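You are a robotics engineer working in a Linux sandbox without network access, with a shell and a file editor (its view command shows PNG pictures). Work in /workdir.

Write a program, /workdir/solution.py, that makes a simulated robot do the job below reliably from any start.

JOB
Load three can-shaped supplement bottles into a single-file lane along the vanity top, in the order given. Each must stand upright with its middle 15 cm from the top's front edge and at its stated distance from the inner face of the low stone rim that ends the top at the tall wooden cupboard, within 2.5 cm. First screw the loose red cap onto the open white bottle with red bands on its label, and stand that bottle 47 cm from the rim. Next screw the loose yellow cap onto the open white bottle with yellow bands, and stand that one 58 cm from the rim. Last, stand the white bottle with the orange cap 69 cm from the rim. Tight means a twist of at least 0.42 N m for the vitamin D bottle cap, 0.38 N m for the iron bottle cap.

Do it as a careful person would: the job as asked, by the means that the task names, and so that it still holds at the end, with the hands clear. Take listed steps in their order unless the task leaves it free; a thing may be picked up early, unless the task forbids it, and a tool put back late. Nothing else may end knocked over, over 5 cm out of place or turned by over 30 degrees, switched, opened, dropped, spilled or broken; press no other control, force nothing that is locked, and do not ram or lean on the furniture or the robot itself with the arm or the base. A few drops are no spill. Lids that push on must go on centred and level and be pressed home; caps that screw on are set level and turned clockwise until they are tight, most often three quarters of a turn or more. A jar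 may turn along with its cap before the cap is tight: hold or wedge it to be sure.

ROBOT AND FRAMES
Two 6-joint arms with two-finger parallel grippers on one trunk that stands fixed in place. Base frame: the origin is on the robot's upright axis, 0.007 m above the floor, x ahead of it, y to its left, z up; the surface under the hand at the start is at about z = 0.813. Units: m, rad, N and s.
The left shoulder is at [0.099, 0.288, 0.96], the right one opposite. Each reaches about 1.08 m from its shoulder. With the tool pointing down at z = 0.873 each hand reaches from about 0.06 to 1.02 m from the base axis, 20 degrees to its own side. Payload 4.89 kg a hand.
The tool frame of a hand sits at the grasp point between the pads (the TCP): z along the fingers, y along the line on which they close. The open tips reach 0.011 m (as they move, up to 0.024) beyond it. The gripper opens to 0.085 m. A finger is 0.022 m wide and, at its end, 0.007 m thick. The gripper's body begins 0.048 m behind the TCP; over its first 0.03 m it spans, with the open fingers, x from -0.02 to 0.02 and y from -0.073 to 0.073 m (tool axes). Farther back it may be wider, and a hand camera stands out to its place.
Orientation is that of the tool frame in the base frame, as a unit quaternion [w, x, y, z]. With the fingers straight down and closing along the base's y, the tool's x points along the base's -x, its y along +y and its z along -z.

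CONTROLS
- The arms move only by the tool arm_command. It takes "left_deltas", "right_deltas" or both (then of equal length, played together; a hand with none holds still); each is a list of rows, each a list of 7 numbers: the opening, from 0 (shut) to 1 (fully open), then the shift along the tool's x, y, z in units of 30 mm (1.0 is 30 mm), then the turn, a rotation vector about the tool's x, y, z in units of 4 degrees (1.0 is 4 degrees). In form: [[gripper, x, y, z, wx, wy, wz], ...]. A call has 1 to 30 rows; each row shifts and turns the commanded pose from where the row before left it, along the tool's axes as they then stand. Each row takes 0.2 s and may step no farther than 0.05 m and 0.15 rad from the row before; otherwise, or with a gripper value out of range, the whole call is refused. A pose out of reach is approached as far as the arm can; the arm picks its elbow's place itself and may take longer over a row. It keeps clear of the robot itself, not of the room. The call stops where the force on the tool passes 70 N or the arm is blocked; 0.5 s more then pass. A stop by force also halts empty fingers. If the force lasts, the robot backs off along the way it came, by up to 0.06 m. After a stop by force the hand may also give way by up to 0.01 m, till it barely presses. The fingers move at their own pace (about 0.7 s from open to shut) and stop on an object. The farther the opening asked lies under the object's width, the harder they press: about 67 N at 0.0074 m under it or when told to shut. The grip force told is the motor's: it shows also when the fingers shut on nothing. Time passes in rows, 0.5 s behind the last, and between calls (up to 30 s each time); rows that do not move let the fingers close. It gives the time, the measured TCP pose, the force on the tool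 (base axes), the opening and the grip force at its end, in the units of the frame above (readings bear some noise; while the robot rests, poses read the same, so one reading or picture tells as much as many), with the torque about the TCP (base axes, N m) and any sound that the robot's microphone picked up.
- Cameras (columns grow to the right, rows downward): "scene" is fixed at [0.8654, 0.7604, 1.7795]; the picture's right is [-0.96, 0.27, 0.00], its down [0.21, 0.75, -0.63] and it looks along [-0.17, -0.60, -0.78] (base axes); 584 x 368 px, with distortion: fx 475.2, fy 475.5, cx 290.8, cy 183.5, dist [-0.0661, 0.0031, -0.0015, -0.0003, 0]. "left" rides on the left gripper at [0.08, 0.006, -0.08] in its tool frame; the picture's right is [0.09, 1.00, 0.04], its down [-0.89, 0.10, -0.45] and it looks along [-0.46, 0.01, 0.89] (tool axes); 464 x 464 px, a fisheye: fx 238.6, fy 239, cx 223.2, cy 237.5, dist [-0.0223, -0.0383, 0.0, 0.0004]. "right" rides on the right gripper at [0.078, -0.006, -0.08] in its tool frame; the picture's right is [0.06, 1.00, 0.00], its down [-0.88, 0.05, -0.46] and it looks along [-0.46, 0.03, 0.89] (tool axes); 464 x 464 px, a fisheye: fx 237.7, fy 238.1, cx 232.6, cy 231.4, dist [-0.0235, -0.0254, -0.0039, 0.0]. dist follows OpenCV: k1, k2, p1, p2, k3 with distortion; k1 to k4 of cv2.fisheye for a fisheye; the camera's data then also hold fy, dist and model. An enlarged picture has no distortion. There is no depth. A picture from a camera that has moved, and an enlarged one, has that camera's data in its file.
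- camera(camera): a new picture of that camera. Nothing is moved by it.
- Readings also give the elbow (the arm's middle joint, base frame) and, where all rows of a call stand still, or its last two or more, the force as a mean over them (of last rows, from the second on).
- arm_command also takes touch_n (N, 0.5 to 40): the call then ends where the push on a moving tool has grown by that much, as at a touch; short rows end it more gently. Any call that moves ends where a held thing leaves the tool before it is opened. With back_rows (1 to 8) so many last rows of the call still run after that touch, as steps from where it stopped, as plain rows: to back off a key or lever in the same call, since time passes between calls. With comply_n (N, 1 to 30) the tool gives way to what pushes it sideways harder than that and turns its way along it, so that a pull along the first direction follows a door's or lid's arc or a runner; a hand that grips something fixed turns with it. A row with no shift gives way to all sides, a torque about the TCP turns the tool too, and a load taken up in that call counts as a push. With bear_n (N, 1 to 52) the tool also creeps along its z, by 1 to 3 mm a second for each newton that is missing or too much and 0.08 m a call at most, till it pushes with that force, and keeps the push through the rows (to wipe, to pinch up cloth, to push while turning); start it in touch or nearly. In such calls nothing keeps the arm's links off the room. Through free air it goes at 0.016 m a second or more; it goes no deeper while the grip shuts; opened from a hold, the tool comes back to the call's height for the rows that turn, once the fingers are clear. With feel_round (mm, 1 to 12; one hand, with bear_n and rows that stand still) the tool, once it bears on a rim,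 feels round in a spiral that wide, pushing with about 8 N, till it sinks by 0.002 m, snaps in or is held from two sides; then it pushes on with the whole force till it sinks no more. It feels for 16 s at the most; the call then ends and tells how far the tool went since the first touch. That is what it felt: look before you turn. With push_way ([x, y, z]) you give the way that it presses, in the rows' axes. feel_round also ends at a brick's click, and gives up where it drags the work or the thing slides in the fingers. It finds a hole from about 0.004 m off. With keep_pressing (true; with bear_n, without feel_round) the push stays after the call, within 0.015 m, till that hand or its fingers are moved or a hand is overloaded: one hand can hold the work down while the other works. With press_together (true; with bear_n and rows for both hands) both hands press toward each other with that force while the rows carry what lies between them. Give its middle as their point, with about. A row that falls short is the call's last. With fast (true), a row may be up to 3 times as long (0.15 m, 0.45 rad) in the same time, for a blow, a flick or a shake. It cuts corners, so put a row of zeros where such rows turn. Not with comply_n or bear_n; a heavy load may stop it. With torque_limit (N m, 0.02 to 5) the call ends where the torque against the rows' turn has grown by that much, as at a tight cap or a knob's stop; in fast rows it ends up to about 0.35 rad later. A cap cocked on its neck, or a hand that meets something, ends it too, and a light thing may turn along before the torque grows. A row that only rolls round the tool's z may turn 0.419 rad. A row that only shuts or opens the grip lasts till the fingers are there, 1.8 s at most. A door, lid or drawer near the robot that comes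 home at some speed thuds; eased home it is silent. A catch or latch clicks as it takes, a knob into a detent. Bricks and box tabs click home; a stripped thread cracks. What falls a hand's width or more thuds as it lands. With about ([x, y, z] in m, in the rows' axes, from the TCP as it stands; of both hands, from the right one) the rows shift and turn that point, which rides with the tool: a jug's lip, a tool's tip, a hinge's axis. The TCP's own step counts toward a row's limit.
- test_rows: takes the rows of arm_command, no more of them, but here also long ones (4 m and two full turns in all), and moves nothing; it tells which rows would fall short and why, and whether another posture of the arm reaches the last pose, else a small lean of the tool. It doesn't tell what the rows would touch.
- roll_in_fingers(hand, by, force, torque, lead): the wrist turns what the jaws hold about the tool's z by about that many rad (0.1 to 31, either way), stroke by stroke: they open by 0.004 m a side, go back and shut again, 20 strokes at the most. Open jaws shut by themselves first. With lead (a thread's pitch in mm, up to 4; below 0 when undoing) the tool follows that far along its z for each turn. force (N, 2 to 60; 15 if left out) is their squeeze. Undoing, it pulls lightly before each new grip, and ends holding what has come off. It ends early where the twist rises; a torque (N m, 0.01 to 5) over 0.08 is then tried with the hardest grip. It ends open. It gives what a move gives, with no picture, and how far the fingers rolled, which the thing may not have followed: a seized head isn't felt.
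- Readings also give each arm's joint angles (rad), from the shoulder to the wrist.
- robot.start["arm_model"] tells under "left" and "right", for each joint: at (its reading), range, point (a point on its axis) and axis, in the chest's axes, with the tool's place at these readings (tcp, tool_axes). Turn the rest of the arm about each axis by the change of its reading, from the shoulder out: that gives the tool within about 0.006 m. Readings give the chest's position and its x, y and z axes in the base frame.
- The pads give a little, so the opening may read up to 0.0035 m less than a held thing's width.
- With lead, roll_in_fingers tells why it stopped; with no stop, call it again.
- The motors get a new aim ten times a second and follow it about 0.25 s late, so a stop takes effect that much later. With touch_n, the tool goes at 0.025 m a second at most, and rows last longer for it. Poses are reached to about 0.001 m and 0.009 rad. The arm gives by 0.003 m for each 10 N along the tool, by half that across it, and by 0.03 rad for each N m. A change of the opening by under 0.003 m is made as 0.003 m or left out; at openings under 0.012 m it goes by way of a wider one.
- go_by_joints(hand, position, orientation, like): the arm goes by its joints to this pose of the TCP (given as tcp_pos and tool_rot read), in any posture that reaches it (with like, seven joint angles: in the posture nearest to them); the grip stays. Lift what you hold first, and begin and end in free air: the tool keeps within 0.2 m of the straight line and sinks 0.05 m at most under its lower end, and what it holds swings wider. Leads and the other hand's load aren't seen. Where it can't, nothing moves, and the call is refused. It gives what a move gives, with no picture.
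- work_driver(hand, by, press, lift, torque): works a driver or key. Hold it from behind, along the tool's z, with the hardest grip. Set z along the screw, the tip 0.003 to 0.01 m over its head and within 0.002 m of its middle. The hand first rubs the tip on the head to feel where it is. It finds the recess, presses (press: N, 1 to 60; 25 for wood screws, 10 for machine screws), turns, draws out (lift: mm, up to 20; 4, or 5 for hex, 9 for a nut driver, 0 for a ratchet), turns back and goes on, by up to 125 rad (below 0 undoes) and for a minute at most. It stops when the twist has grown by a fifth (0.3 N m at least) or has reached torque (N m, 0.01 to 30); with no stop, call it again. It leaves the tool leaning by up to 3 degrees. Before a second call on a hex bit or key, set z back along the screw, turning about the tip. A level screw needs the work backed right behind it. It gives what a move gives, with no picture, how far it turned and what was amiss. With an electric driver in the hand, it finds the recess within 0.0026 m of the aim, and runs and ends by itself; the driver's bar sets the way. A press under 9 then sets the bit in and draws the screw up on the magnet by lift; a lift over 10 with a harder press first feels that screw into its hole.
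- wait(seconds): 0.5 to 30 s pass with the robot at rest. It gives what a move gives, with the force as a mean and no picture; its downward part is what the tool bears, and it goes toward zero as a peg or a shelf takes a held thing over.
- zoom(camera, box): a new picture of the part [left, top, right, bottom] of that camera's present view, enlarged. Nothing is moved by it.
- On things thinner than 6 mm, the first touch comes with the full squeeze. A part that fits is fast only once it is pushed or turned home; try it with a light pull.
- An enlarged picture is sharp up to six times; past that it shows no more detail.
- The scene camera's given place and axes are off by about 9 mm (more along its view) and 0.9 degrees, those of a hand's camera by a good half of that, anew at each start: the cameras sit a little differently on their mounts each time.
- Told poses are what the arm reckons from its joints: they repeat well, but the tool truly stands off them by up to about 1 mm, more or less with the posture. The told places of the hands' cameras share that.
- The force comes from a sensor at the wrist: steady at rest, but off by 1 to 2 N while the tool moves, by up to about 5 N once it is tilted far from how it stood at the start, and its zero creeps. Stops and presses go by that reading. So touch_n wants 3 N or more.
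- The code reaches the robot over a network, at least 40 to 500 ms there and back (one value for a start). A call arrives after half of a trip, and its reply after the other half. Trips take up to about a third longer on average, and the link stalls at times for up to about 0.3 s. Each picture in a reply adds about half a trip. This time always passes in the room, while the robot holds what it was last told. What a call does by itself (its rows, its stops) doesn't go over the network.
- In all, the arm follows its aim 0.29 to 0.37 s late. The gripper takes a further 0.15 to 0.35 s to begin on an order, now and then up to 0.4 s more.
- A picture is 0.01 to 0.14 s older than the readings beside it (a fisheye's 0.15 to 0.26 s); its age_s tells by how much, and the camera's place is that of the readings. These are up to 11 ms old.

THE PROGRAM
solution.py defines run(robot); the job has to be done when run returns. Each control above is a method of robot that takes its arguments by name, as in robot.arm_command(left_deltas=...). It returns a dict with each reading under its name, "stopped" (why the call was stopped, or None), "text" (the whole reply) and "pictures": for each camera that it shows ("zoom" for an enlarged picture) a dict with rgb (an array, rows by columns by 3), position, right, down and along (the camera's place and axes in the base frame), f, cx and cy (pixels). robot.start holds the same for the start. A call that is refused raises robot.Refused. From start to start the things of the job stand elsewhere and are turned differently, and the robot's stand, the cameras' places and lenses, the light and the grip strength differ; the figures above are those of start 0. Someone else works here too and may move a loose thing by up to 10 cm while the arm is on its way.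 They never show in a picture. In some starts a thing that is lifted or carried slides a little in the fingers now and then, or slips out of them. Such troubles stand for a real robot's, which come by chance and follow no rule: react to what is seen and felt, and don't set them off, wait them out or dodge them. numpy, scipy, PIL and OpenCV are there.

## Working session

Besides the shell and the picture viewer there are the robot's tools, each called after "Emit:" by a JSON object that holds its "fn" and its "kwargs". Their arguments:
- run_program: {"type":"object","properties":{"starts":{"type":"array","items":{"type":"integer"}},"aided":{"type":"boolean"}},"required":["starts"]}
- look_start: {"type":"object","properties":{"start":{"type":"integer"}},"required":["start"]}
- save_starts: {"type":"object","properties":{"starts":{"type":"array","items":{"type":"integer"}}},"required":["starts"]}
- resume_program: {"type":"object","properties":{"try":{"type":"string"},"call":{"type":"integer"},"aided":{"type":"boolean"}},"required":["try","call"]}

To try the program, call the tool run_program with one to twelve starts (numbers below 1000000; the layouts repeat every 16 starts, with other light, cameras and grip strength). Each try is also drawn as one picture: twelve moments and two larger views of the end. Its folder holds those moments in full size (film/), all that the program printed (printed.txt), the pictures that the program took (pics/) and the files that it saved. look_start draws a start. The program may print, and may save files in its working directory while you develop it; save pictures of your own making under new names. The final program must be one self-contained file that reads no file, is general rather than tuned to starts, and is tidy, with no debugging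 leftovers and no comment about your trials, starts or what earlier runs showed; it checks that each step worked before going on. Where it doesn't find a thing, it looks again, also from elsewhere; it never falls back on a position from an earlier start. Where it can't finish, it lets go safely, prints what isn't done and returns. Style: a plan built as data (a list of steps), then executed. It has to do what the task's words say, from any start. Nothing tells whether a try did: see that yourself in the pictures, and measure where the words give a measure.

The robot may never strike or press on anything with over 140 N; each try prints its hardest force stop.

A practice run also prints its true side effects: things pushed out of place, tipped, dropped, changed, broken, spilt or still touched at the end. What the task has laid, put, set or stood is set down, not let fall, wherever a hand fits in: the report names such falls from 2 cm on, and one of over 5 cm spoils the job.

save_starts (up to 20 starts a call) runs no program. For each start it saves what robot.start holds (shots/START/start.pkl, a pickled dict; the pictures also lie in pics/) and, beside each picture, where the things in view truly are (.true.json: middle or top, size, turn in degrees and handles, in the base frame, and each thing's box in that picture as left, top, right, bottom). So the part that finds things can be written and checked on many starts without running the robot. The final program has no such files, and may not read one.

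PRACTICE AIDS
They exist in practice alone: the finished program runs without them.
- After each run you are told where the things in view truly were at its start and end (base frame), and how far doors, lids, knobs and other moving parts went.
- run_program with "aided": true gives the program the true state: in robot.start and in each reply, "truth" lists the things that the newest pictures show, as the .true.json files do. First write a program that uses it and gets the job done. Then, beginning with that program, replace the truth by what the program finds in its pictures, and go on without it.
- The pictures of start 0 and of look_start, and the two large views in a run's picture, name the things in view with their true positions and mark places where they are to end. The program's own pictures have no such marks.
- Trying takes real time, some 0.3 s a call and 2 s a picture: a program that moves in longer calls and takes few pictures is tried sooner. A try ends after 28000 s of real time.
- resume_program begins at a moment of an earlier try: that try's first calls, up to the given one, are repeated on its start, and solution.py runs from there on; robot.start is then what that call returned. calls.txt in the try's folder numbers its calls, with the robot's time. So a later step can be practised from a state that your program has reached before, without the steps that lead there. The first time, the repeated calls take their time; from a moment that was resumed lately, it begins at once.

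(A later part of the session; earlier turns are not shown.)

Emit:
{"fn": "run_program", "kwargs": {"starts": [19,20,22,24,28,18]}}

```text
start 19: the program ran to its end; ended at 935 s after 500 calls; force stops 0; side effects: none; picture: runs/015_start19/film.png
truly, at the start (base frame, m): iron bottle middle [0.586, 0.219, 0.853], turned -108.0 degrees; middle of the vanity top top [0.812, 0.187, 0.813], turned -85.0 degrees; vitamin D bottle middle [0.562, 0.352, 0.857], turned -3.0 degrees; vitamin C bottle middle [0.949, 0.019, 0.85], turned -81.0 degrees; cough syrup cap middle [0.532, -0.22, 0.901], turned -164.0 degrees; antacid flip lid middle [0.584, -0.257, 0.934], turned to -0.0 degrees (shut 0.0, open 165.0); antacid bottle cap middle [0.584, -0.257, 0.926], turned -115.0 degrees; cough syrup bottle middle [0.532, -0.22, 0.86], turned -164.0 degrees; antacid bottle middle [0.584, -0.257, 0.871], turned -115.0 degrees; cream carton scrap middle [0.572, -0.351, 0.878], turned 12.0 degrees; caplet blister middle [0.57, -0.351, 0.874], turned -82.0 degrees; caplet blister middle [0.573, -0.35, 0.86], turned -69.0 degrees; caplet blister middle [0.564, -0.358, 0.867], turned -76.0 degrees; caplet blister middle [0.574, -0.348, 0.853], turned -93.0 degrees; saline packet middle [0.675, -0.345, 0.867], turned 101.0 degrees; green carton flap middle [0.812, -0.032, 0.822], turned to 62.0 degrees (shut 0.0, open 95.0)
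truly, at the end (base frame, m): iron bottle middle [0.586, 0.219, 0.853], turned -108.0 degrees; middle of the vanity top top [0.812, 0.187, 0.813], turned -85.0 degrees; vitamin D bottle middle [0.562, 0.353, 0.857], turned -3.0 degrees; vitamin C bottle middle [0.949, 0.019, 0.85], turned -81.0 degrees; antacid flip lid middle [0.584, -0.257, 0.934], turned to -0.0 degrees (shut 0.0, open 165.0); antacid bottle cap middle [0.584, -0.257, 0.926], turned -115.0 degrees; cream carton scrap middle [0.572, -0.351, 0.878], turned 12.0 degrees; caplet blister middle [0.57, -0.351, 0.874], turned -82.0 degrees; caplet blister middle [0.564, -0.358, 0.867], turned -76.0 degrees; cough syrup cap middle [0.532, -0.22, 0.901], turned -164.0 degrees; caplet blister middle [0.573, -0.35, 0.86], turned -69.0 degrees; caplet blister middle [0.574, -0.348, 0.853], turned -93.0 degrees; cold sore gel tube middle [0.589, -0.417, 0.855], turned 10.0 degrees; antacid bottle middle [0.584, -0.257, 0.871], turned -115.0 degrees; softgel blister middle [0.598, -0.492, 0.853], turned -86.0 degrees; cough syrup bottle middle [0.532, -0.22, 0.86], turned -164.0 degrees
truly, parts that move: antacid flip lid turns from 0 (shut) to 165 (open) degrees: -0 at the start, -0 to -0 on the way, -0 at the end; green carton flap turns from 0 (shut) to 95 (open) degrees: 62 at the start, 62 to 62 on the way, 62 at the end; thermometer key slides from 0 (shut) to 2 (open) mm: -0 at the start, -0 to -0 on the way, -0 at the end; print key slides from 0 (shut) to 2 (open) mm: -0 at the start, -0 to -0 on the way, -0 at the end; next name key slides from 0 (shut) to 2 (open) mm: -0 at the start, -0 to -0 on the way, -0 at the end; printer power key slides from 0 (shut) to 2 (open) mm: -0 at the start, -0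 to -0 on the way, -0 at the end; tape cover turns from 0 (shut) to 115 (open) degrees: -0 at the start, -0 to -0 on the way, -0 at the end; Monday lid turns from 0 (shut) to 125 (open) degrees: -0 at the start, -0 to -0 on the way, -0 at the end
fault drop3_red_cap
Setback: the red cap slipped out of the fingers.
Setback: the red cap was not found.
Setback: the red cap was not found.
Setback: the red cap was not found.
Setback: the red cap was not found.
Setback: the red cap was not found.
Not done: screw the red cap onto the bottle with red bands.
Not done: stand that bottle 47 cm from the rim.
Not done: screw the yellow cap onto the bottle with yellow bands.
Not done: stand that bottle 58 cm from the rim.
Not done: stand the bottle with the orange cap 69 cm from the rim.

start 20: the program ran to its end; ended at 1384 s after 690 calls; force stops 0; side effects: vitamin tab tipped; vitamin tab tipped; picture: runs/015_start20/film.png
truly, at the start (base frame, m): iron bottle middle [0.59, 0.01, 0.87], turned -91.0 degrees; middle of the vanity top top [0.843, 0.001, 0.83], turned -97.0 degrees; vitamin D bottle middle [0.592, 0.322, 0.874], turned -120.0 degrees; vitamin C bottle middle [0.934, -0.18, 0.867], turned -92.0 degrees; antacid flip lid middle [0.536, -0.39, 0.95], turned to -0.0 degrees (shut 0.0, open 165.0); cough syrup cap middle [0.498, -0.338, 0.918], turned -175.0 degrees; antacid bottle cap middle [0.536, -0.39, 0.943], turned -154.0 degrees; cough syrup bottle middle [0.498, -0.338, 0.877], turned -175.0 degrees; antacid bottle middle [0.536, -0.39, 0.888], turned -154.0 degrees; cream carton scrap middle [0.5, -0.478, 0.895], turned 1.0 degrees; caplet blister middle [0.498, -0.477, 0.891], turned -94.0 degrees; caplet blister middle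 [0.491, -0.483, 0.884], turned -88.0 degrees; caplet blister middle [0.502, -0.477, 0.877], turned -81.0 degrees; caplet blister middle [0.503, -0.475, 0.87], turned -104.0 degrees; saline packet middle [0.603, -0.492, 0.884], turned 90.0 degrees; gel tube cap middle [0.505, -0.513, 0.876], turned -2.0 degrees
truly, at the end (base frame, m): iron bottle middle [0.614, -0.285, 0.87], turned -97.0 degrees; middle of the vanity top top [0.843, 0.001, 0.83], turned -97.0 degrees; vitamin D bottle middle [0.627, -0.174, 0.874], turned -119.0 degrees; vitamin C bottle middle [0.639, -0.067, 0.867], turned -28.0 degrees; antacid flip lid middle [0.536, -0.39, 0.95], turned to -0.0 degrees (shut 0.0, open 165.0); antacid bottle cap middle [0.536, -0.39, 0.943], turned -154.0 degrees; cough syrup cap middle [0.498, -0.338, 0.918], turned -175.0 degrees; cream carton scrap middle [0.5, -0.478, 0.895], turned 1.0 degrees; caplet blister middle [0.498, -0.477, 0.891], turned -94.0 degrees; caplet blister middle [0.491, -0.483, 0.884], turned -88.0 degrees; caplet blister middle [0.502, -0.477, 0.877], turned -81.0 degrees; antacid bottle middle [0.536, -0.39, 0.888], turned -154.0 degrees; cough syrup bottle middle [0.498, -0.338, 0.877], turned -175.0 degrees; caplet blister middle [0.503, -0.475, 0.87], turned -104.0 degrees; cotton swab middle [0.485, -0.547, 0.869], turned -91.0 degrees; cold sore gel tube middle [0.504, -0.546, 0.873], turned -2.0 degrees
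truly, parts that move: antacid flip lid turns from 0 (shut) to 165 (open) degrees: -0 at the start, -0 to -0 on the way, -0 at the end; scale tare button slides from 0 (shut) to 2 (open) mm: -0 at the start, -0 to -0 on the way, -0 at the end; print key slides from 0 (shut) to 2 (open) mm: -0 at the start, -0 to -0 on the way, -0 at the end; next name key slides from 0 (shut) to 2 (open) mm: -0 at the start, -0 to -0 on the way, -0 at the end; thermometer key slides from 0 (shut) to 2 (open) mm: -0 at the start, -0 to -0 on the way, -0 at the end; tape cover turns from 0 (shut) to 115 (open) degrees: -0 at the start, -0 to -0 on the way, -0 at the end; printer power key slides from 0 (shut) to 2 (open) mm: -0 at the start, -0 to -0 on the way, -0 at the end; left drawer slides from 0 (shut) to 340 (open) mm: 0 at the start, 0 to 0 on the way, 0 at the end
fault drop8_red_cap
Setback: the red cap slipped out of the fingers.
Done: screw the red cap onto the bottle with red bands.
Done: stand that bottle 47 cm from the rim.
Setback: the yellow cap is not where it was.
Done: screw the yellow cap onto the bottle with yellow bands.
Done: stand that bottle 58 cm from the rim.
fault drop5_orange_bottle
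Setback: the orange bottle slipped out of the fingers.
Done: stand the bottle with the orange cap 69 cm from the rim.
All three bottles stand capped in the lane.

start 22: the program ran to its end; ended at 911 s after 483 calls; force stops 0; side effects: none; picture: runs/015_start22/film.png
truly, at the start (base frame, m): 
truly, at the end (base frame, m): iron bottle middle [0.671, 0.133, 0.86], turned -71.0 degrees; middle of the vanity top top [0.886, 0.033, 0.82], turned -91.0 degrees; vitamin D bottle middle [0.721, 0.28, 0.864], turned -173.0 degrees; vitamin C bottle middle [0.998, -0.142, 0.858], turned -62.0 degrees; cough syrup cap middle [0.564, -0.344, 0.909], turned -115.0 degrees; antacid flip lid middle [0.621, -0.386, 0.941], turned to -0.0 degrees (shut 0.0, open 165.0); antacid bottle cap middle [0.621, -0.386, 0.934], turned -82.0 degrees; cream carton scrap middle [0.589, -0.477, 0.886], turned 6.0 degrees; caplet blister middle [0.588, -0.476, 0.882], turned -88.0 degrees; cough syrup bottle middle [0.564, -0.344, 0.867], turned -115.0 degrees; caplet blister middle [0.581, -0.482, 0.875], turned -82.0 degrees; caplet blister middle [0.591, -0.475, 0.868], turned -75.0 degrees; caplet blister middle [0.592, -0.473, 0.86], turned -99.0 degrees; antacid bottle middle [0.621, -0.386, 0.879], turned -82.0 degrees; gel tube cap middle [0.598, -0.512, 0.866], turned 4.0 degrees; cotton swab middle [0.581, -0.547, 0.859], turned -85.0 degrees
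truly, parts that move: antacid flip lid turns from 0 (shut) to 165 (open) degrees: -0 at the start, -0 to -0 on the way, -0 at the end; scale tare button slides from 0 (shut) to 2 (open) mm: -0 at the start, -0 to -0 on the way, -0 at the end; printer power key slides from 0 (shut) to 2 (open) mm: -0 at the start, -0 to -0 on the way, -0 at the end; print key slides from 0 (shut) to 2 (open) mm: -0 at the start, -0 to -0 on the way, -0 at the end; next name key slides from 0 (shut) to 2 (open) mm: -0 at the start, -0 to -0 on the way, -0 at the end; thermometer key slides from 0 (shut) to 2 (open) mm: -0 at the start, -0 to -0 on the way, -0 at the end; tape cover turns from 0 (shut) to 115 (open) degrees: -0 at the start, -0 to -0 on the way, -0 at the end; Monday lid turns from 0 (shut) to 125 (open) degrees: -0 at the start, -0 to -0 on the way, -0 at the end
fault flip
Setback: the red cap was not found.
Setback: the red cap was not found.
Setback: the red cap was not found.
Setback: the red cap was not found.
Setback: the red cap was not found.
Not done: screw the red cap onto the bottle with red bands.
Not done: stand that bottle 47 cm from the rim.
Not done: screw the yellow cap onto the bottle with yellow bands.
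Not done: stand that bottle 58 cm from the rim.
Not done: stand the bottle with the orange cap 69 cm from the rim.

start 24: the program ran to its end; ended at 1452 s after 740 calls; force stops 0; side effects: iron tab tipped; iron tab tipped; picture: runs/015_start24/film.png
truly, at the start (base frame, m): 
truly, at the end (base frame, m): 
truly, parts that move: antacid flip lid turns from 0 (shut) to 165 (open) degrees: -0 at the start, -0 to -0 on the way, -0 at the end; printer power key slides from 0 (shut) to 2 (open) mm: -0 at the start, -0 to -0 on the way, -0 at the end; tape cover turns from 0 (shut) to 115 (open) degrees: -0 at the start, -0 to -0 on the way, -0 at the end; next name key slides from 0 (shut) to 2 (open) mm: -0 at the start, -0 to -0 on the way, -0 at the end; print key slides from 0 (shut) to 2 (open) mm: -0 at the start, -0 to -0 on the way, -0 at the end; thermometer key slides from 0 (shut) to 2 (open) mm: -0 at the start, -0 to -0 on the way, -0 at the end; Monday lid turns from 0 (shut) to 125 (open) degrees: -0 at the start, -0 to -0 on the way, -0 at the end; Tuesday lid turns from 0 (shut) to 125 (open) degrees: -0 at the start, -0 to -0 on the way, -0 at the end
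fault slide
Setback: the red cap slid in the fingers.
Done: screw the red cap onto the bottle with red bands.
fault lay_red_bottle
laid [ 0.63278532 -0.20289635  0.86367804] 119.99999999999999
Setback: laid.
Setback: the red bottle is not where it was.
Setback: the red bottle is not where it was.
Setback: the red bottle is not where it was.
Not done: stand that bottle 47 cm from the rim.
Not done: screw the yellow cap onto the bottle with yellow bands.
Not done: stand that bottle 58 cm from the rim.
Not done: stand the bottle with the orange cap 69 cm from the rim.

start 28: the program ran to its end; ended at 813 s after 339 calls; force stops 0; side effects: none; picture: runs/015_start28/film.png
truly, at the start (base frame, m): iron bottle middle [0.551, 0.074, 0.858], turned -9.0 degrees; middle of the vanity top top [0.85, -0.008, 0.818], turned -93.0 degrees; vitamin D bottle middle [0.584, 0.253, 0.862], turned -117.0 degrees; vitamin C bottle middle [0.945, -0.182, 0.856], turned -103.0 degrees; antacid flip lid middle [0.563, -0.422, 0.939], turned to -0.0 degrees (shut 0.0, open 165.0); antacid bottle cap middle [0.563, -0.422, 0.932], turned -102.0 degrees; cough syrup cap middle [0.521, -0.373, 0.907], turned 159.0 degrees; print key middle [0.848, 0.234, 0.863], slid to -0.0 (shut 0.0, open 0.002); tumbler middle [0.828, 0.48, 0.868], turned -116.0 degrees; next name key middle [0.87, 0.26, 0.863], slid to -0.0 (shut 0.0, open 0.002); antacid bottle middle [0.563, -0.422, 0.877], turned -102.0 degrees; cough syrup bottle middle [0.521, -0.373, 0.865], turned 159.0 degrees; vitamin D bottle cap middle [0.731, 0.15, 0.825], turned -34.0 degrees; printer power key middle [0.892, 0.286, 0.863], slid to -0.0 (shut 0.0, open 0.002); cream carton scrap middle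 [0.536, -0.507, 0.884], turned 4.0 degrees; caplet blister middle [0.538, -0.506, 0.866], turned -77.0 degrees
truly, at the end (base frame, m): iron bottle middle [0.639, -0.31, 0.858], turned -13.0 degrees; middle of the vanity top top [0.85, -0.008, 0.818], turned -93.0 degrees; vitamin D bottle middle [0.644, -0.201, 0.862], turned -119.0 degrees; vitamin C bottle middle [0.653, -0.09, 0.856], turned -103.0 degrees; antacid flip lid middle [0.563, -0.422, 0.939], turned to -0.0 degrees (shut 0.0, open 165.0); cough syrup cap middle [0.521, -0.373, 0.907], turned 159.0 degrees; antacid bottle cap middle [0.563, -0.422, 0.932], turned -102.0 degrees; cream carton scrap middle [0.536, -0.507, 0.884], turned 4.0 degrees; cough syrup bottle middle [0.521, -0.373, 0.865], turned 159.0 degrees; caplet blister middle [0.528, -0.513, 0.873], turned -84.0 degrees; antacid bottle middle [0.563, -0.422, 0.877], turned -102.0 degrees; iron bottle cap middle [0.639, -0.31, 0.895], turned -168.0 degrees; cold sore gel tube middle [0.544, -0.575, 0.861], turned 2.0 degrees; medicine organizer case middle [0.585, -0.58, 0.869], turned -87.0 degrees; saline packet middle [0.64, -0.515, 0.872], turned 93.0 degrees; spare organizer case lid middle [0.58, -0.573, 0.852], turned to -0.0 degrees (shut 0.0, open 180.0)
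truly, parts that move: antacid flip lid turns from 0 (shut) to 165 (open) degrees: -0 at the start, -0 to -0 on the way, -0 at the end; print key slides from 0 (shut) to 2 (open) mm: -0 at the start, -0 to -0 on the way, -0 at the end; next name key slides from 0 (shut) to 2 (open) mm: -0 at the start, -0 to -0 on the way, -0 at the end; printer power key slides from 0 (shut) to 2 (open) mm: -0 at the start, -0 to -0 on the way, -0 at the end; scale tare button slides from 0 (shut) to 2 (open) mm: -0 at the start, -0 to -0 on the way, -0 at the end; thermometer key slides from 0 (shut) to 2 (open) mm: -0 at the start, -0 to -0 on the way, -0 at the end; tape cover turns from 0 (shut) to 115 (open) degrees: -0 at the start, -0 to -0 on the way, -0 at the end; Monday lid turns from 0 (shut) to 125 (open) degrees: -0 at the start, -0 to -0 on the way, -0 at the end
fault tilt8
Done: screw the red cap onto the bottle with red bands.
Done: stand that bottle 47 cm from the rim.
fault tilt15
Done: screw the yellow cap onto the bottle with yellow bands.
Done: stand that bottle 58 cm from the rim.
Done: stand the bottle with the orange cap 69 cm from the rim.
All three bottles stand capped in the lane.

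start 18: the program ran to its end; ended at 1015 s after 500 calls; force stops 0; side effects: none; picture: runs/015_start18/film.png
truly, at the start (base frame, m): iron bottle middle [0.586, 0.006, 0.856], turned 84.0 degrees; middle of the vanity top top [0.866, -0.026, 0.816], turned -96.0 degrees; vitamin D bottle middle [0.62, 0.142, 0.86], turned 127.0 degrees; vitamin C bottle middle [0.966, -0.213, 0.854], turned -96.0 degrees; cough syrup cap middle [0.517, -0.376, 0.905], turned -126.0 degrees; antacid flip lid middle [0.564, -0.421, 0.937], turned to -0.0 degrees (shut 0.0, open 165.0); vitamin D bottle cap middle [0.754, 0.118, 0.823], turned -113.0 degrees; antacid bottle cap middle [0.564, -0.421, 0.93], turned -153.0 degrees; print key middle [0.867, 0.184, 0.861], slid to -0.0 (shut 0.0, open 0.002); next name key middle [0.873, 0.217, 0.861], slid to -0.0 (shut 0.0, open 0.002); printer power key middle [0.879, 0.251, 0.861], slid to -0.0 (shut 0.0, open 0.002); iron bottle cap middle [0.751, 0.015, 0.823], turned -142.0 degrees; cough syrup bottle middle [0.517, -0.376, 0.863], turned -126.0 degrees; antacid bottle middle [0.564, -0.421, 0.875], turned -153.0 degrees; label printer middle [0.925, 0.19, 0.838], turned -100.0 degrees; cream carton scrap middle [0.528, -0.509, 0.882], turned 1.0 degrees
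truly, at the end (base frame, m): iron bottle middle [0.586, 0.006, 0.856], turned 84.0 degrees; middle of the vanity top top [0.866, -0.026, 0.816], turned -96.0 degrees; vitamin D bottle middle [0.62, 0.142, 0.86], turned 127.0 degrees; vitamin C bottle middle [0.966, -0.213, 0.854], turned -96.0 degrees; cough syrup cap middle [0.517, -0.376, 0.905], turned -126.0 degrees; antacid flip lid middle [0.564, -0.421, 0.937], turned to -0.0 degrees (shut 0.0, open 165.0); antacid bottle cap middle [0.564, -0.421, 0.93], turned -153.0 degrees; cream carton scrap middle [0.528, -0.509, 0.882], turned 1.0 degrees; cough syrup bottle middle [0.517, -0.376, 0.863], turned -126.0 degrees; caplet blister middle [0.519, -0.514, 0.871], turned -87.0 degrees; antacid bottle middle [0.564, -0.421, 0.875], turned -153.0 degrees; cotton swab middle [0.513, -0.578, 0.855], turned -90.0 degrees; cold sore gel tube middle [0.532, -0.577, 0.859], turned -1.0 degrees; medicine organizer case middle [0.573, -0.584, 0.867], turned -90.0 degrees; saline packet middle [0.631, -0.522, 0.87], turned 90.0 degrees; spare organizer case lid middle [0.568, -0.577, 0.85], turned to -0.0 degrees (shut 0.0, open 180.0)
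truly, parts that move: antacid flip lid turns from 0 (shut) to 165 (open) degrees: -0 at the start, -0 to -0 on the way, -0 at the end; print key slides from 0 (shut) to 2 (open) mm: -0 at the start, -0 to -0 on the way, -0 at the end; next name key slides from 0 (shut) to 2 (open) mm: -0 at the start, -0 to -0 on the way, -0 at the end; printer power key slides from 0 (shut) to 2 (open) mm: -0 at the start, -0 to -0 on the way, -0 at the end; scale tare button slides from 0 (shut) to 2 (open) mm: -0 at the start, -0 to -0 on the way, -0 at the end; thermometer key slides from 0 (shut) to 2 (open) mm: -0 at the start, -0 to -0 on the way, -0 at the end; tape cover turns from 0 (shut) to 115 (open) degrees: -0 at the start, -0 to -0 on the way, -0 at the end; Monday lid turns from 0 (shut) to 125 (open) degrees: -0 at the start, -0 to -0 on the way, -0 at the end
fault drop5_red_cap
Setback: the red cap slipped out of the fingers.
Setback: the red cap was not found.
Setback: the red cap was not found.
Setback: the red cap was not found.
Setback: the red cap was not found.
Setback: the red cap was not found.
Not done: screw the red cap onto the bottle with red bands.
Not done: stand that bottle 47 cm from the rim.
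Not done: screw the yellow cap onto the bottle with yellow bands.
Not done: stand that bottle 58 cm from the rim.
Not done: stand the bottle with the orange cap 69 cm from the rim.
```

```bash
cd /workdir && ls && ls parts dev runs | head -120 && wc -l parts/* && cat mk.sh
```

```text
dev
log.txt
mk.sh
parts
pics
runs
shots
solution.py
start0
view
dev:
debug.py
faults.py
kin0.py
l0.py
lib0.py
load.py
mont.py
moved.py
parts_v1
plan.py
rooms.pkl
sub.py
summ.py
survey.py
t_flip.py

parts:
10_head.py
20_geometry.py
30_views.py
40_find.py
50_arm.py
60_room.py
70_work.py
80_plan.py

runs:
002_start1
003_start1
004_start1
005_start1
006_start0
006_start15
006_start5
008_start0
008_start10
008_start12
008_start14
008_start15
008_start5
009_start14
009_start2
009_start32
009_start5
009_start9
010_start1
011_start0
011_start14
011_start5
011_start9
012_start15
012_start3
012_start4
012_start6
012_start7
012_start8
013_start11
013_start13
013_start160
013_start162
013_start170
013_start171
013_start172
013_start173
013_start174
013_start2
014_start162
014_start172
014_start4
015_start18
015_start19
015_start20
015_start22
015_start24
015_start28
   19 parts/10_head.py
   70 parts/20_geometry.py
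  217 parts/30_views.py
  317 parts/40_find.py
  234 parts/50_arm.py
  300 parts/60_room.py
  408 parts/70_work.py
   65 parts/80_plan.py
 1630 total
#!/bin/bash
cd /workdir; cat parts/*.py "$@" > solution.py; python -c "import solution" && wc -l solution.py
```

```bash
cd /workdir && cat parts/10_head* parts/20_geometry* parts/30_views*
```

```text
"""Cap two supplement bottles and stand three in a lane along the vanity top.

The hand cameras survey the top and are calibrated against its marbling. One
hand then steadies an open bottle from the side while the other sets its cap
on, screws it to a measured twist and carries the bottle to the lane.
Units are m, rad, N and s, in the base frame.
"""
import copy
import itertools
from dataclasses import dataclass, field, replace
from functools import cached_property

import cv2
import numpy as np
from scipy import ndimage
from scipy.optimize import least_squares
from scipy.spatial import cKDTree
from scipy.spatial.transform import Rotation


class Setback(Exception):
    """A part of a step did not work out; the step may be tried afresh."""


# ---------------------------------------------------------------- geometry

UP = np.array([0.0, 0.0, 1.0])
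MIRROR = np.diag([1.0, -1.0, 1.0])
FINGERS_DOWN = np.diag([-1.0, 1.0, -1.0])
rad = np.radians
norm = np.linalg.norm


def spin(vector):
    return Rotation.from_rotvec(vector).as_matrix()


def spin_between(first, second):
    """Rotation vector, in the axes of the first, that leads to the second."""
    return Rotation.from_matrix(first.T @ second).as_rotvec()


def heading(angle):
    return np.stack([np.cos(angle), np.sin(angle), np.zeros_like(angle, float)], -1)


def bearing(vector):
    return float(np.arctan2(vector[1], vector[0]))


def wrap(angle):
    return (angle + np.pi) % (2 * np.pi) - np.pi


def at_height(point, z):
    return np.array([point[0], point[1], z], float)


def apart(first, second):
    """Level distance between two points."""
    return float(np.hypot(first[0] - second[0], first[1] - second[1]))


def downward(yaw=0.0, lean=0.0):
    """Fingers down with the camera looking toward yaw; lean swings them that way."""
    return spin([0, 0, yaw]) @ spin([0, -lean, 0]) @ FINGERS_DOWN


def pointing(azimuth, lean):
    """Fingers swung from straight down toward azimuth, with the camera on top."""
    return downward(azimuth + np.pi, -lean)


class Grid:
    """Square cells over a level rectangle; arrays on it are indexed [x, y]."""

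    def __init__(self, low, high, cell):
        self.low, self.cell = np.array(low[:2], float), cell
        axes = [np.arange(low[k], high[k], cell) for k in (0, 1)]
        self.xy = np.stack(np.meshgrid(*axes, indexing="ij"), -1)
        self.shape = self.xy.shape[:2]

    def place(self, index):
        return self.low + self.cell * np.asarray(index)

    def index(self, points):
        index = np.round((np.asarray(points)[..., :2] - self.low) / self.cell).astype(int)
        return tuple(np.clip(index, 0, np.array(self.shape) - 1).T)


# ---------------------------------------------------------------- pictures

@dataclass
class Mount:
    """How a hand camera truly sits, against its told place, in its own axes."""
    shift: np.ndarray = field(default_factory=lambda: np.zeros(3))
    turn: np.ndarray = field(default_factory=lambda: np.eye(3))


class View:
    """An enlarged, hence undistorted, picture of a hand camera."""

    def __init__(self, picture, mount, hand=None):
        self.rgb = np.ascontiguousarray(picture["rgb"], np.uint8)
        self.mount, self.hand = mount, hand
        self.told_eye = np.array(picture["position"], float)
        self.told_axes = np.stack([picture[k] for k in ("right", "down", "along")], 1)
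        self.lens = np.array([[picture["f"], 0, picture["cx"]],
                              [0, picture.get("fy", picture["f"]), picture["cy"]],
                              [0, 0, 1]])
        self.clear = np.ones(self.rgb.shape[:2], np.uint8)

    @property
    def eye(self):
        return self.told_eye + self.told_axes @ self.mount.shift

    @property
    def matrix(self):
        return self.lens @ (self.told_axes @ self.mount.turn).T

    def pixels(self, points):
        scaled = (np.asarray(points) - self.eye) @ self.matrix.T
        return scaled[..., :2] / np.maximum(scaled[..., 2:], 1e-4)

    def rays(self, pixels):
        pixels = np.asarray(pixels, float)
        full = np.concatenate([pixels, np.ones_like(pixels[..., :1])], -1)
        rays = full @ np.linalg.inv(self.matrix).T
        return rays / norm(rays, axis=-1, keepdims=True)

    def on_level(self, pixels, z):
        rays = self.rays(pixels)
        return self.eye + rays * (z - self.eye[2]) / np.minimum(rays[..., 2:], -1e-3)

    def mask_fingers(self, slack):
        """Mark what the hand's own fingers cover as not showing the room."""
        position, axes, opening = self.hand
        half, tip = opening / 2, tip_reach(opening)
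        blocks = ((0.011, half, half + 0.014, tip - 0.04, tip),
                  (0.02, half - 0.01, half + 0.035, -0.06, tip - 0.038))
        self.clear[:] = 1
        for side, (wide, inner, outer, back, front) in itertools.product((-1, 1), blocks):
            corners = itertools.product((-wide - slack, wide + slack),
                                        (side * (inner - slack), side * (outer + slack)),
                                        (back, front + slack))
            outline = self.pixels(position + np.array(list(corners)) @ axes.T)
            outline = cv2.convexHull(np.clip(outline, -2e4, 2e4).astype(np.int32))
            cv2.fillConvexPoly(self.clear, outline, 0)

    def mask_balls(self, balls, within):
        """Mark what balls (x, y, z, radius) that are nearer than within may cover."""
        depths = (balls[:, :3] - self.eye) @ self.told_axes[:, 2]
        for pixel, depth, radius in zip(self.pixels(balls[:, :3]), depths, balls[:, 3]):
            if radius < depth < within:
                size = int(self.lens[0, 0] * radius / depth)
                cv2.circle(self.clear, (int(pixel[0]), int(pixel[1])), size, 0, -1)

    def sample(self, image, points):
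        """The image's values at points of the room, and which of them are in view."""
        pixels = self.pixels(points).astype(np.float32)
        shape = pixels.shape[:-1]
        pixels = np.clip(pixels, -9, 9999).reshape(-1, shape[-1], 2)
        values = cv2.remap(image, pixels, None, cv2.INTER_LINEAR, borderMode=cv2.BORDER_REPLICATE)
        seen = cv2.remap(self.clear, pixels, None, cv2.INTER_NEAREST)
        return values.reshape(shape + image.shape[2:]), seen.reshape(shape) > 0

    def flatten(self, image, grid, z):
        """The image as laid on a grid at height z, and which cells are in view."""
        corner = at_height(grid.low, z) - self.eye
        warp = self.matrix @ np.stack([[0, grid.cell, 0], [grid.cell, 0, 0], corner], 1)
        size, inverse = grid.shape[::-1], cv2.WARP_INVERSE_MAP
        flat = cv2.warpPerspective(image, warp, size, flags=inverse | cv2.INTER_LINEAR,
                                   borderMode=cv2.BORDER_REPLICATE)
        seen = cv2.warpPerspective(self.clear, warp, size, flags=inverse | cv2.INTER_NEAREST)
        return flat, seen > 0

    @property
    def grey(self):
        """Brightness, mostly from blue, which shows the marbling best and clips last."""
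        return self.rgb @ np.float32([0.15, 0.25, 0.6])

    @cached_property
    def soft(self):
        return blur(self.grey, 0.9)

    @cached_property
    def stone(self):
        """The colour of the stone top, which serves as white."""
        bright = self.rgb[self.grey >= np.median(self.grey)]
        return np.float32(np.maximum(np.median(bright, axis=0), 1))

    def tints(self, points):
        """Colours at points of the room in proportion to the stone's, and which are in view."""
        colours, seen = self.sample(self.rgb, points)
        return colours / self.stone, seen

    @cached_property
    def pale(self):
        """High on stone and white plastic, low on warm colours and in a dark mouth."""
        red, _, blue = np.moveaxis(blur(self.rgb / self.stone, 0.9), -1, 0)
        return 90 * (blue + 0.1) / (red + 0.1) + 75 * blue


def blur(image, sigma):
    return cv2.GaussianBlur(image, (0, 0), sigma)


def texture(image, fine, coarse, floor):
    """Band-passed image with its local contrast evened out, round mid grey."""
    band = blur(image, fine) - blur(image, coarse)
    even = band / np.sqrt(blur(band * band, coarse) + floor ** 2)
    return np.clip(128 + 45 * even, 0, 255).astype(np.uint8)


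def densest(values, width):
    """The middle of the tightest cluster among the values."""
    values = np.sort(values)
    ends = np.searchsorted(values, values + width)
    first = np.argmax(ends - np.arange(len(values)))
    return float(np.median(values[first:ends[first]]))


def rough_top_height(views):
    """The height at which most features that two views share lie."""
    sift, matcher = cv2.SIFT_create(800), cv2.BFMatcher()
    features = []
    for view in views:
        keys, codes = sift.detectAndCompute(texture(view.grey, 1.0, 12, 3), view.clear)
        if len(keys) > 10:
            features.append((view.eye, view.rays([key.pt for key in keys]), codes))
    heights = []
    for (eye_a, rays_a, codes_a), (eye_b, rays_b, codes_b) in itertools.combinations(features, 2):
        if not 0.05 < norm(eye_a - eye_b) < 0.35:
            continue
        for best, second in matcher.knnMatch(codes_a, codes_b, k=2):
            if best.distance < 0.8 * second.distance:
                a, b = rays_a[best.queryIdx], rays_b[best.trainIdx]
                far = np.linalg.lstsq(np.stack([a, -b], 1), eye_b - eye_a, rcond=None)[0]
                point = eye_a + far[0] * a
                if norm(point - eye_b - far[1] * b) < 0.02 and 0.15 < eye_a[2] - point[2] < 0.7:
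                    heights.append(point[2])
    if len(heights) < 20:
        raise Setback("the vanity top was not seen")
    return densest(heights, 0.025)


def shared_patches(views, z, leeway):
    """Pixel pairs that show the same patch of the level z in two views."""
    eyes = np.array([view.eye for view in views])
    grid = Grid(eyes.min(0) - 0.35, eyes.max(0) + 0.35, 0.0015)
    half, reach = 16, int(leeway / grid.cell)
    flats = []
    for view in views:
        flat, seen = view.flatten(view.grey, grid, z)
        whole = ndimage.minimum_filter(seen, 2 * half + 1, mode="constant")
        flat = np.where(seen, texture(flat, 1.0, 5, 1.5), np.uint8(128))
        flats.append((view, np.pad(flat, reach, constant_values=128), whole[::22, ::22].copy()))
    pairs = []
    for (view_a, flat_a, whole_a), (view_b, flat_b, whole_b) in itertools.combinations(flats, 2):
        found = []
        for i, j in 22 * np.argwhere(whole_a & whole_b):
            u, v = i + reach - half, j + reach - half
            size = 2 * half + 1
            around = flat_b[u - reach:u + size + reach, v - reach:v + size + reach]
            match = cv2.matchTemplate(around, flat_a[u:u + size, v:v + size], cv2.TM_CCOEFF_NORMED)
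            p, q = np.unravel_index(match.argmax(), match.shape)
            if match[p, q] < 0.55 or min(p, q) == 0 or max(p, q) == 2 * reach:
                continue
            m = match[p - 1:p + 2, q - 1:q + 2]
            mixed = (m[2, 2] + m[0, 0] - m[2, 0] - m[0, 2]) / 4
            curve = -np.array([[m[2, 1] + m[0, 1] - 2 * m[1, 1], mixed],
                               [mixed, m[1, 2] + m[1, 0] - 2 * m[1, 1]]])
            if np.linalg.eigvalsh(curve)[0] > 0.04:
                fraction = np.linalg.solve(curve, [m[2, 1] - m[0, 1], m[1, 2] - m[1, 0]]) / 2
                there = np.array([i + p - reach, j + q - reach]) + fraction
                found.append([at_height(grid.place([i, j]), z), at_height(grid.place(there), z)])
        if len(found) >= 3:
            found = np.array(found)
            pairs.append((view_a, view_a.pixels(found[:, 0]), view_b, view_b.pixels(found[:, 1])))
    return pairs


def calibrate(views, mounts):
    """Set the mounts so that all views agree on the top's marbling; give its height."""
    spread = np.tile([0.005, 0.005, 0.01, 0.01, 0.01, 0.01], len(mounts))

    def misfit(unknowns, pairs):
        for mount, own in zip(mounts, unknowns[1:].reshape(-1, 6)):
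            mount.shift, mount.turn = own[:3], spin(own[3:])
        gaps = [(a.on_level(in_a, unknowns[0]) - b.on_level(in_b, unknowns[0]))[:, :2].ravel()
                for a, in_a, b, in_b in pairs]
        return np.concatenate(gaps + [0.001 * unknowns[1:] / spread]) * 1000

    unknowns = np.r_[rough_top_height(views), np.zeros(len(spread))]
    for leeway, scales in ((0.03, (8, 3, 1)), (0.006, (0.6,))):
        pairs = shared_patches(views, unknowns[0], leeway)
        if len(pairs) < 6:
            raise Setback("the views of the top do not match one another")
        for scale in scales:
            unknowns = least_squares(misfit, unknowns, args=(pairs,), loss="cauchy",
                                     f_scale=scale, x_scale=0.005, max_nfev=40).x
        misfit(unknowns, pairs)
    for view in views:
        view.mask_fingers(0.003)
    return float(unknowns[0])
```

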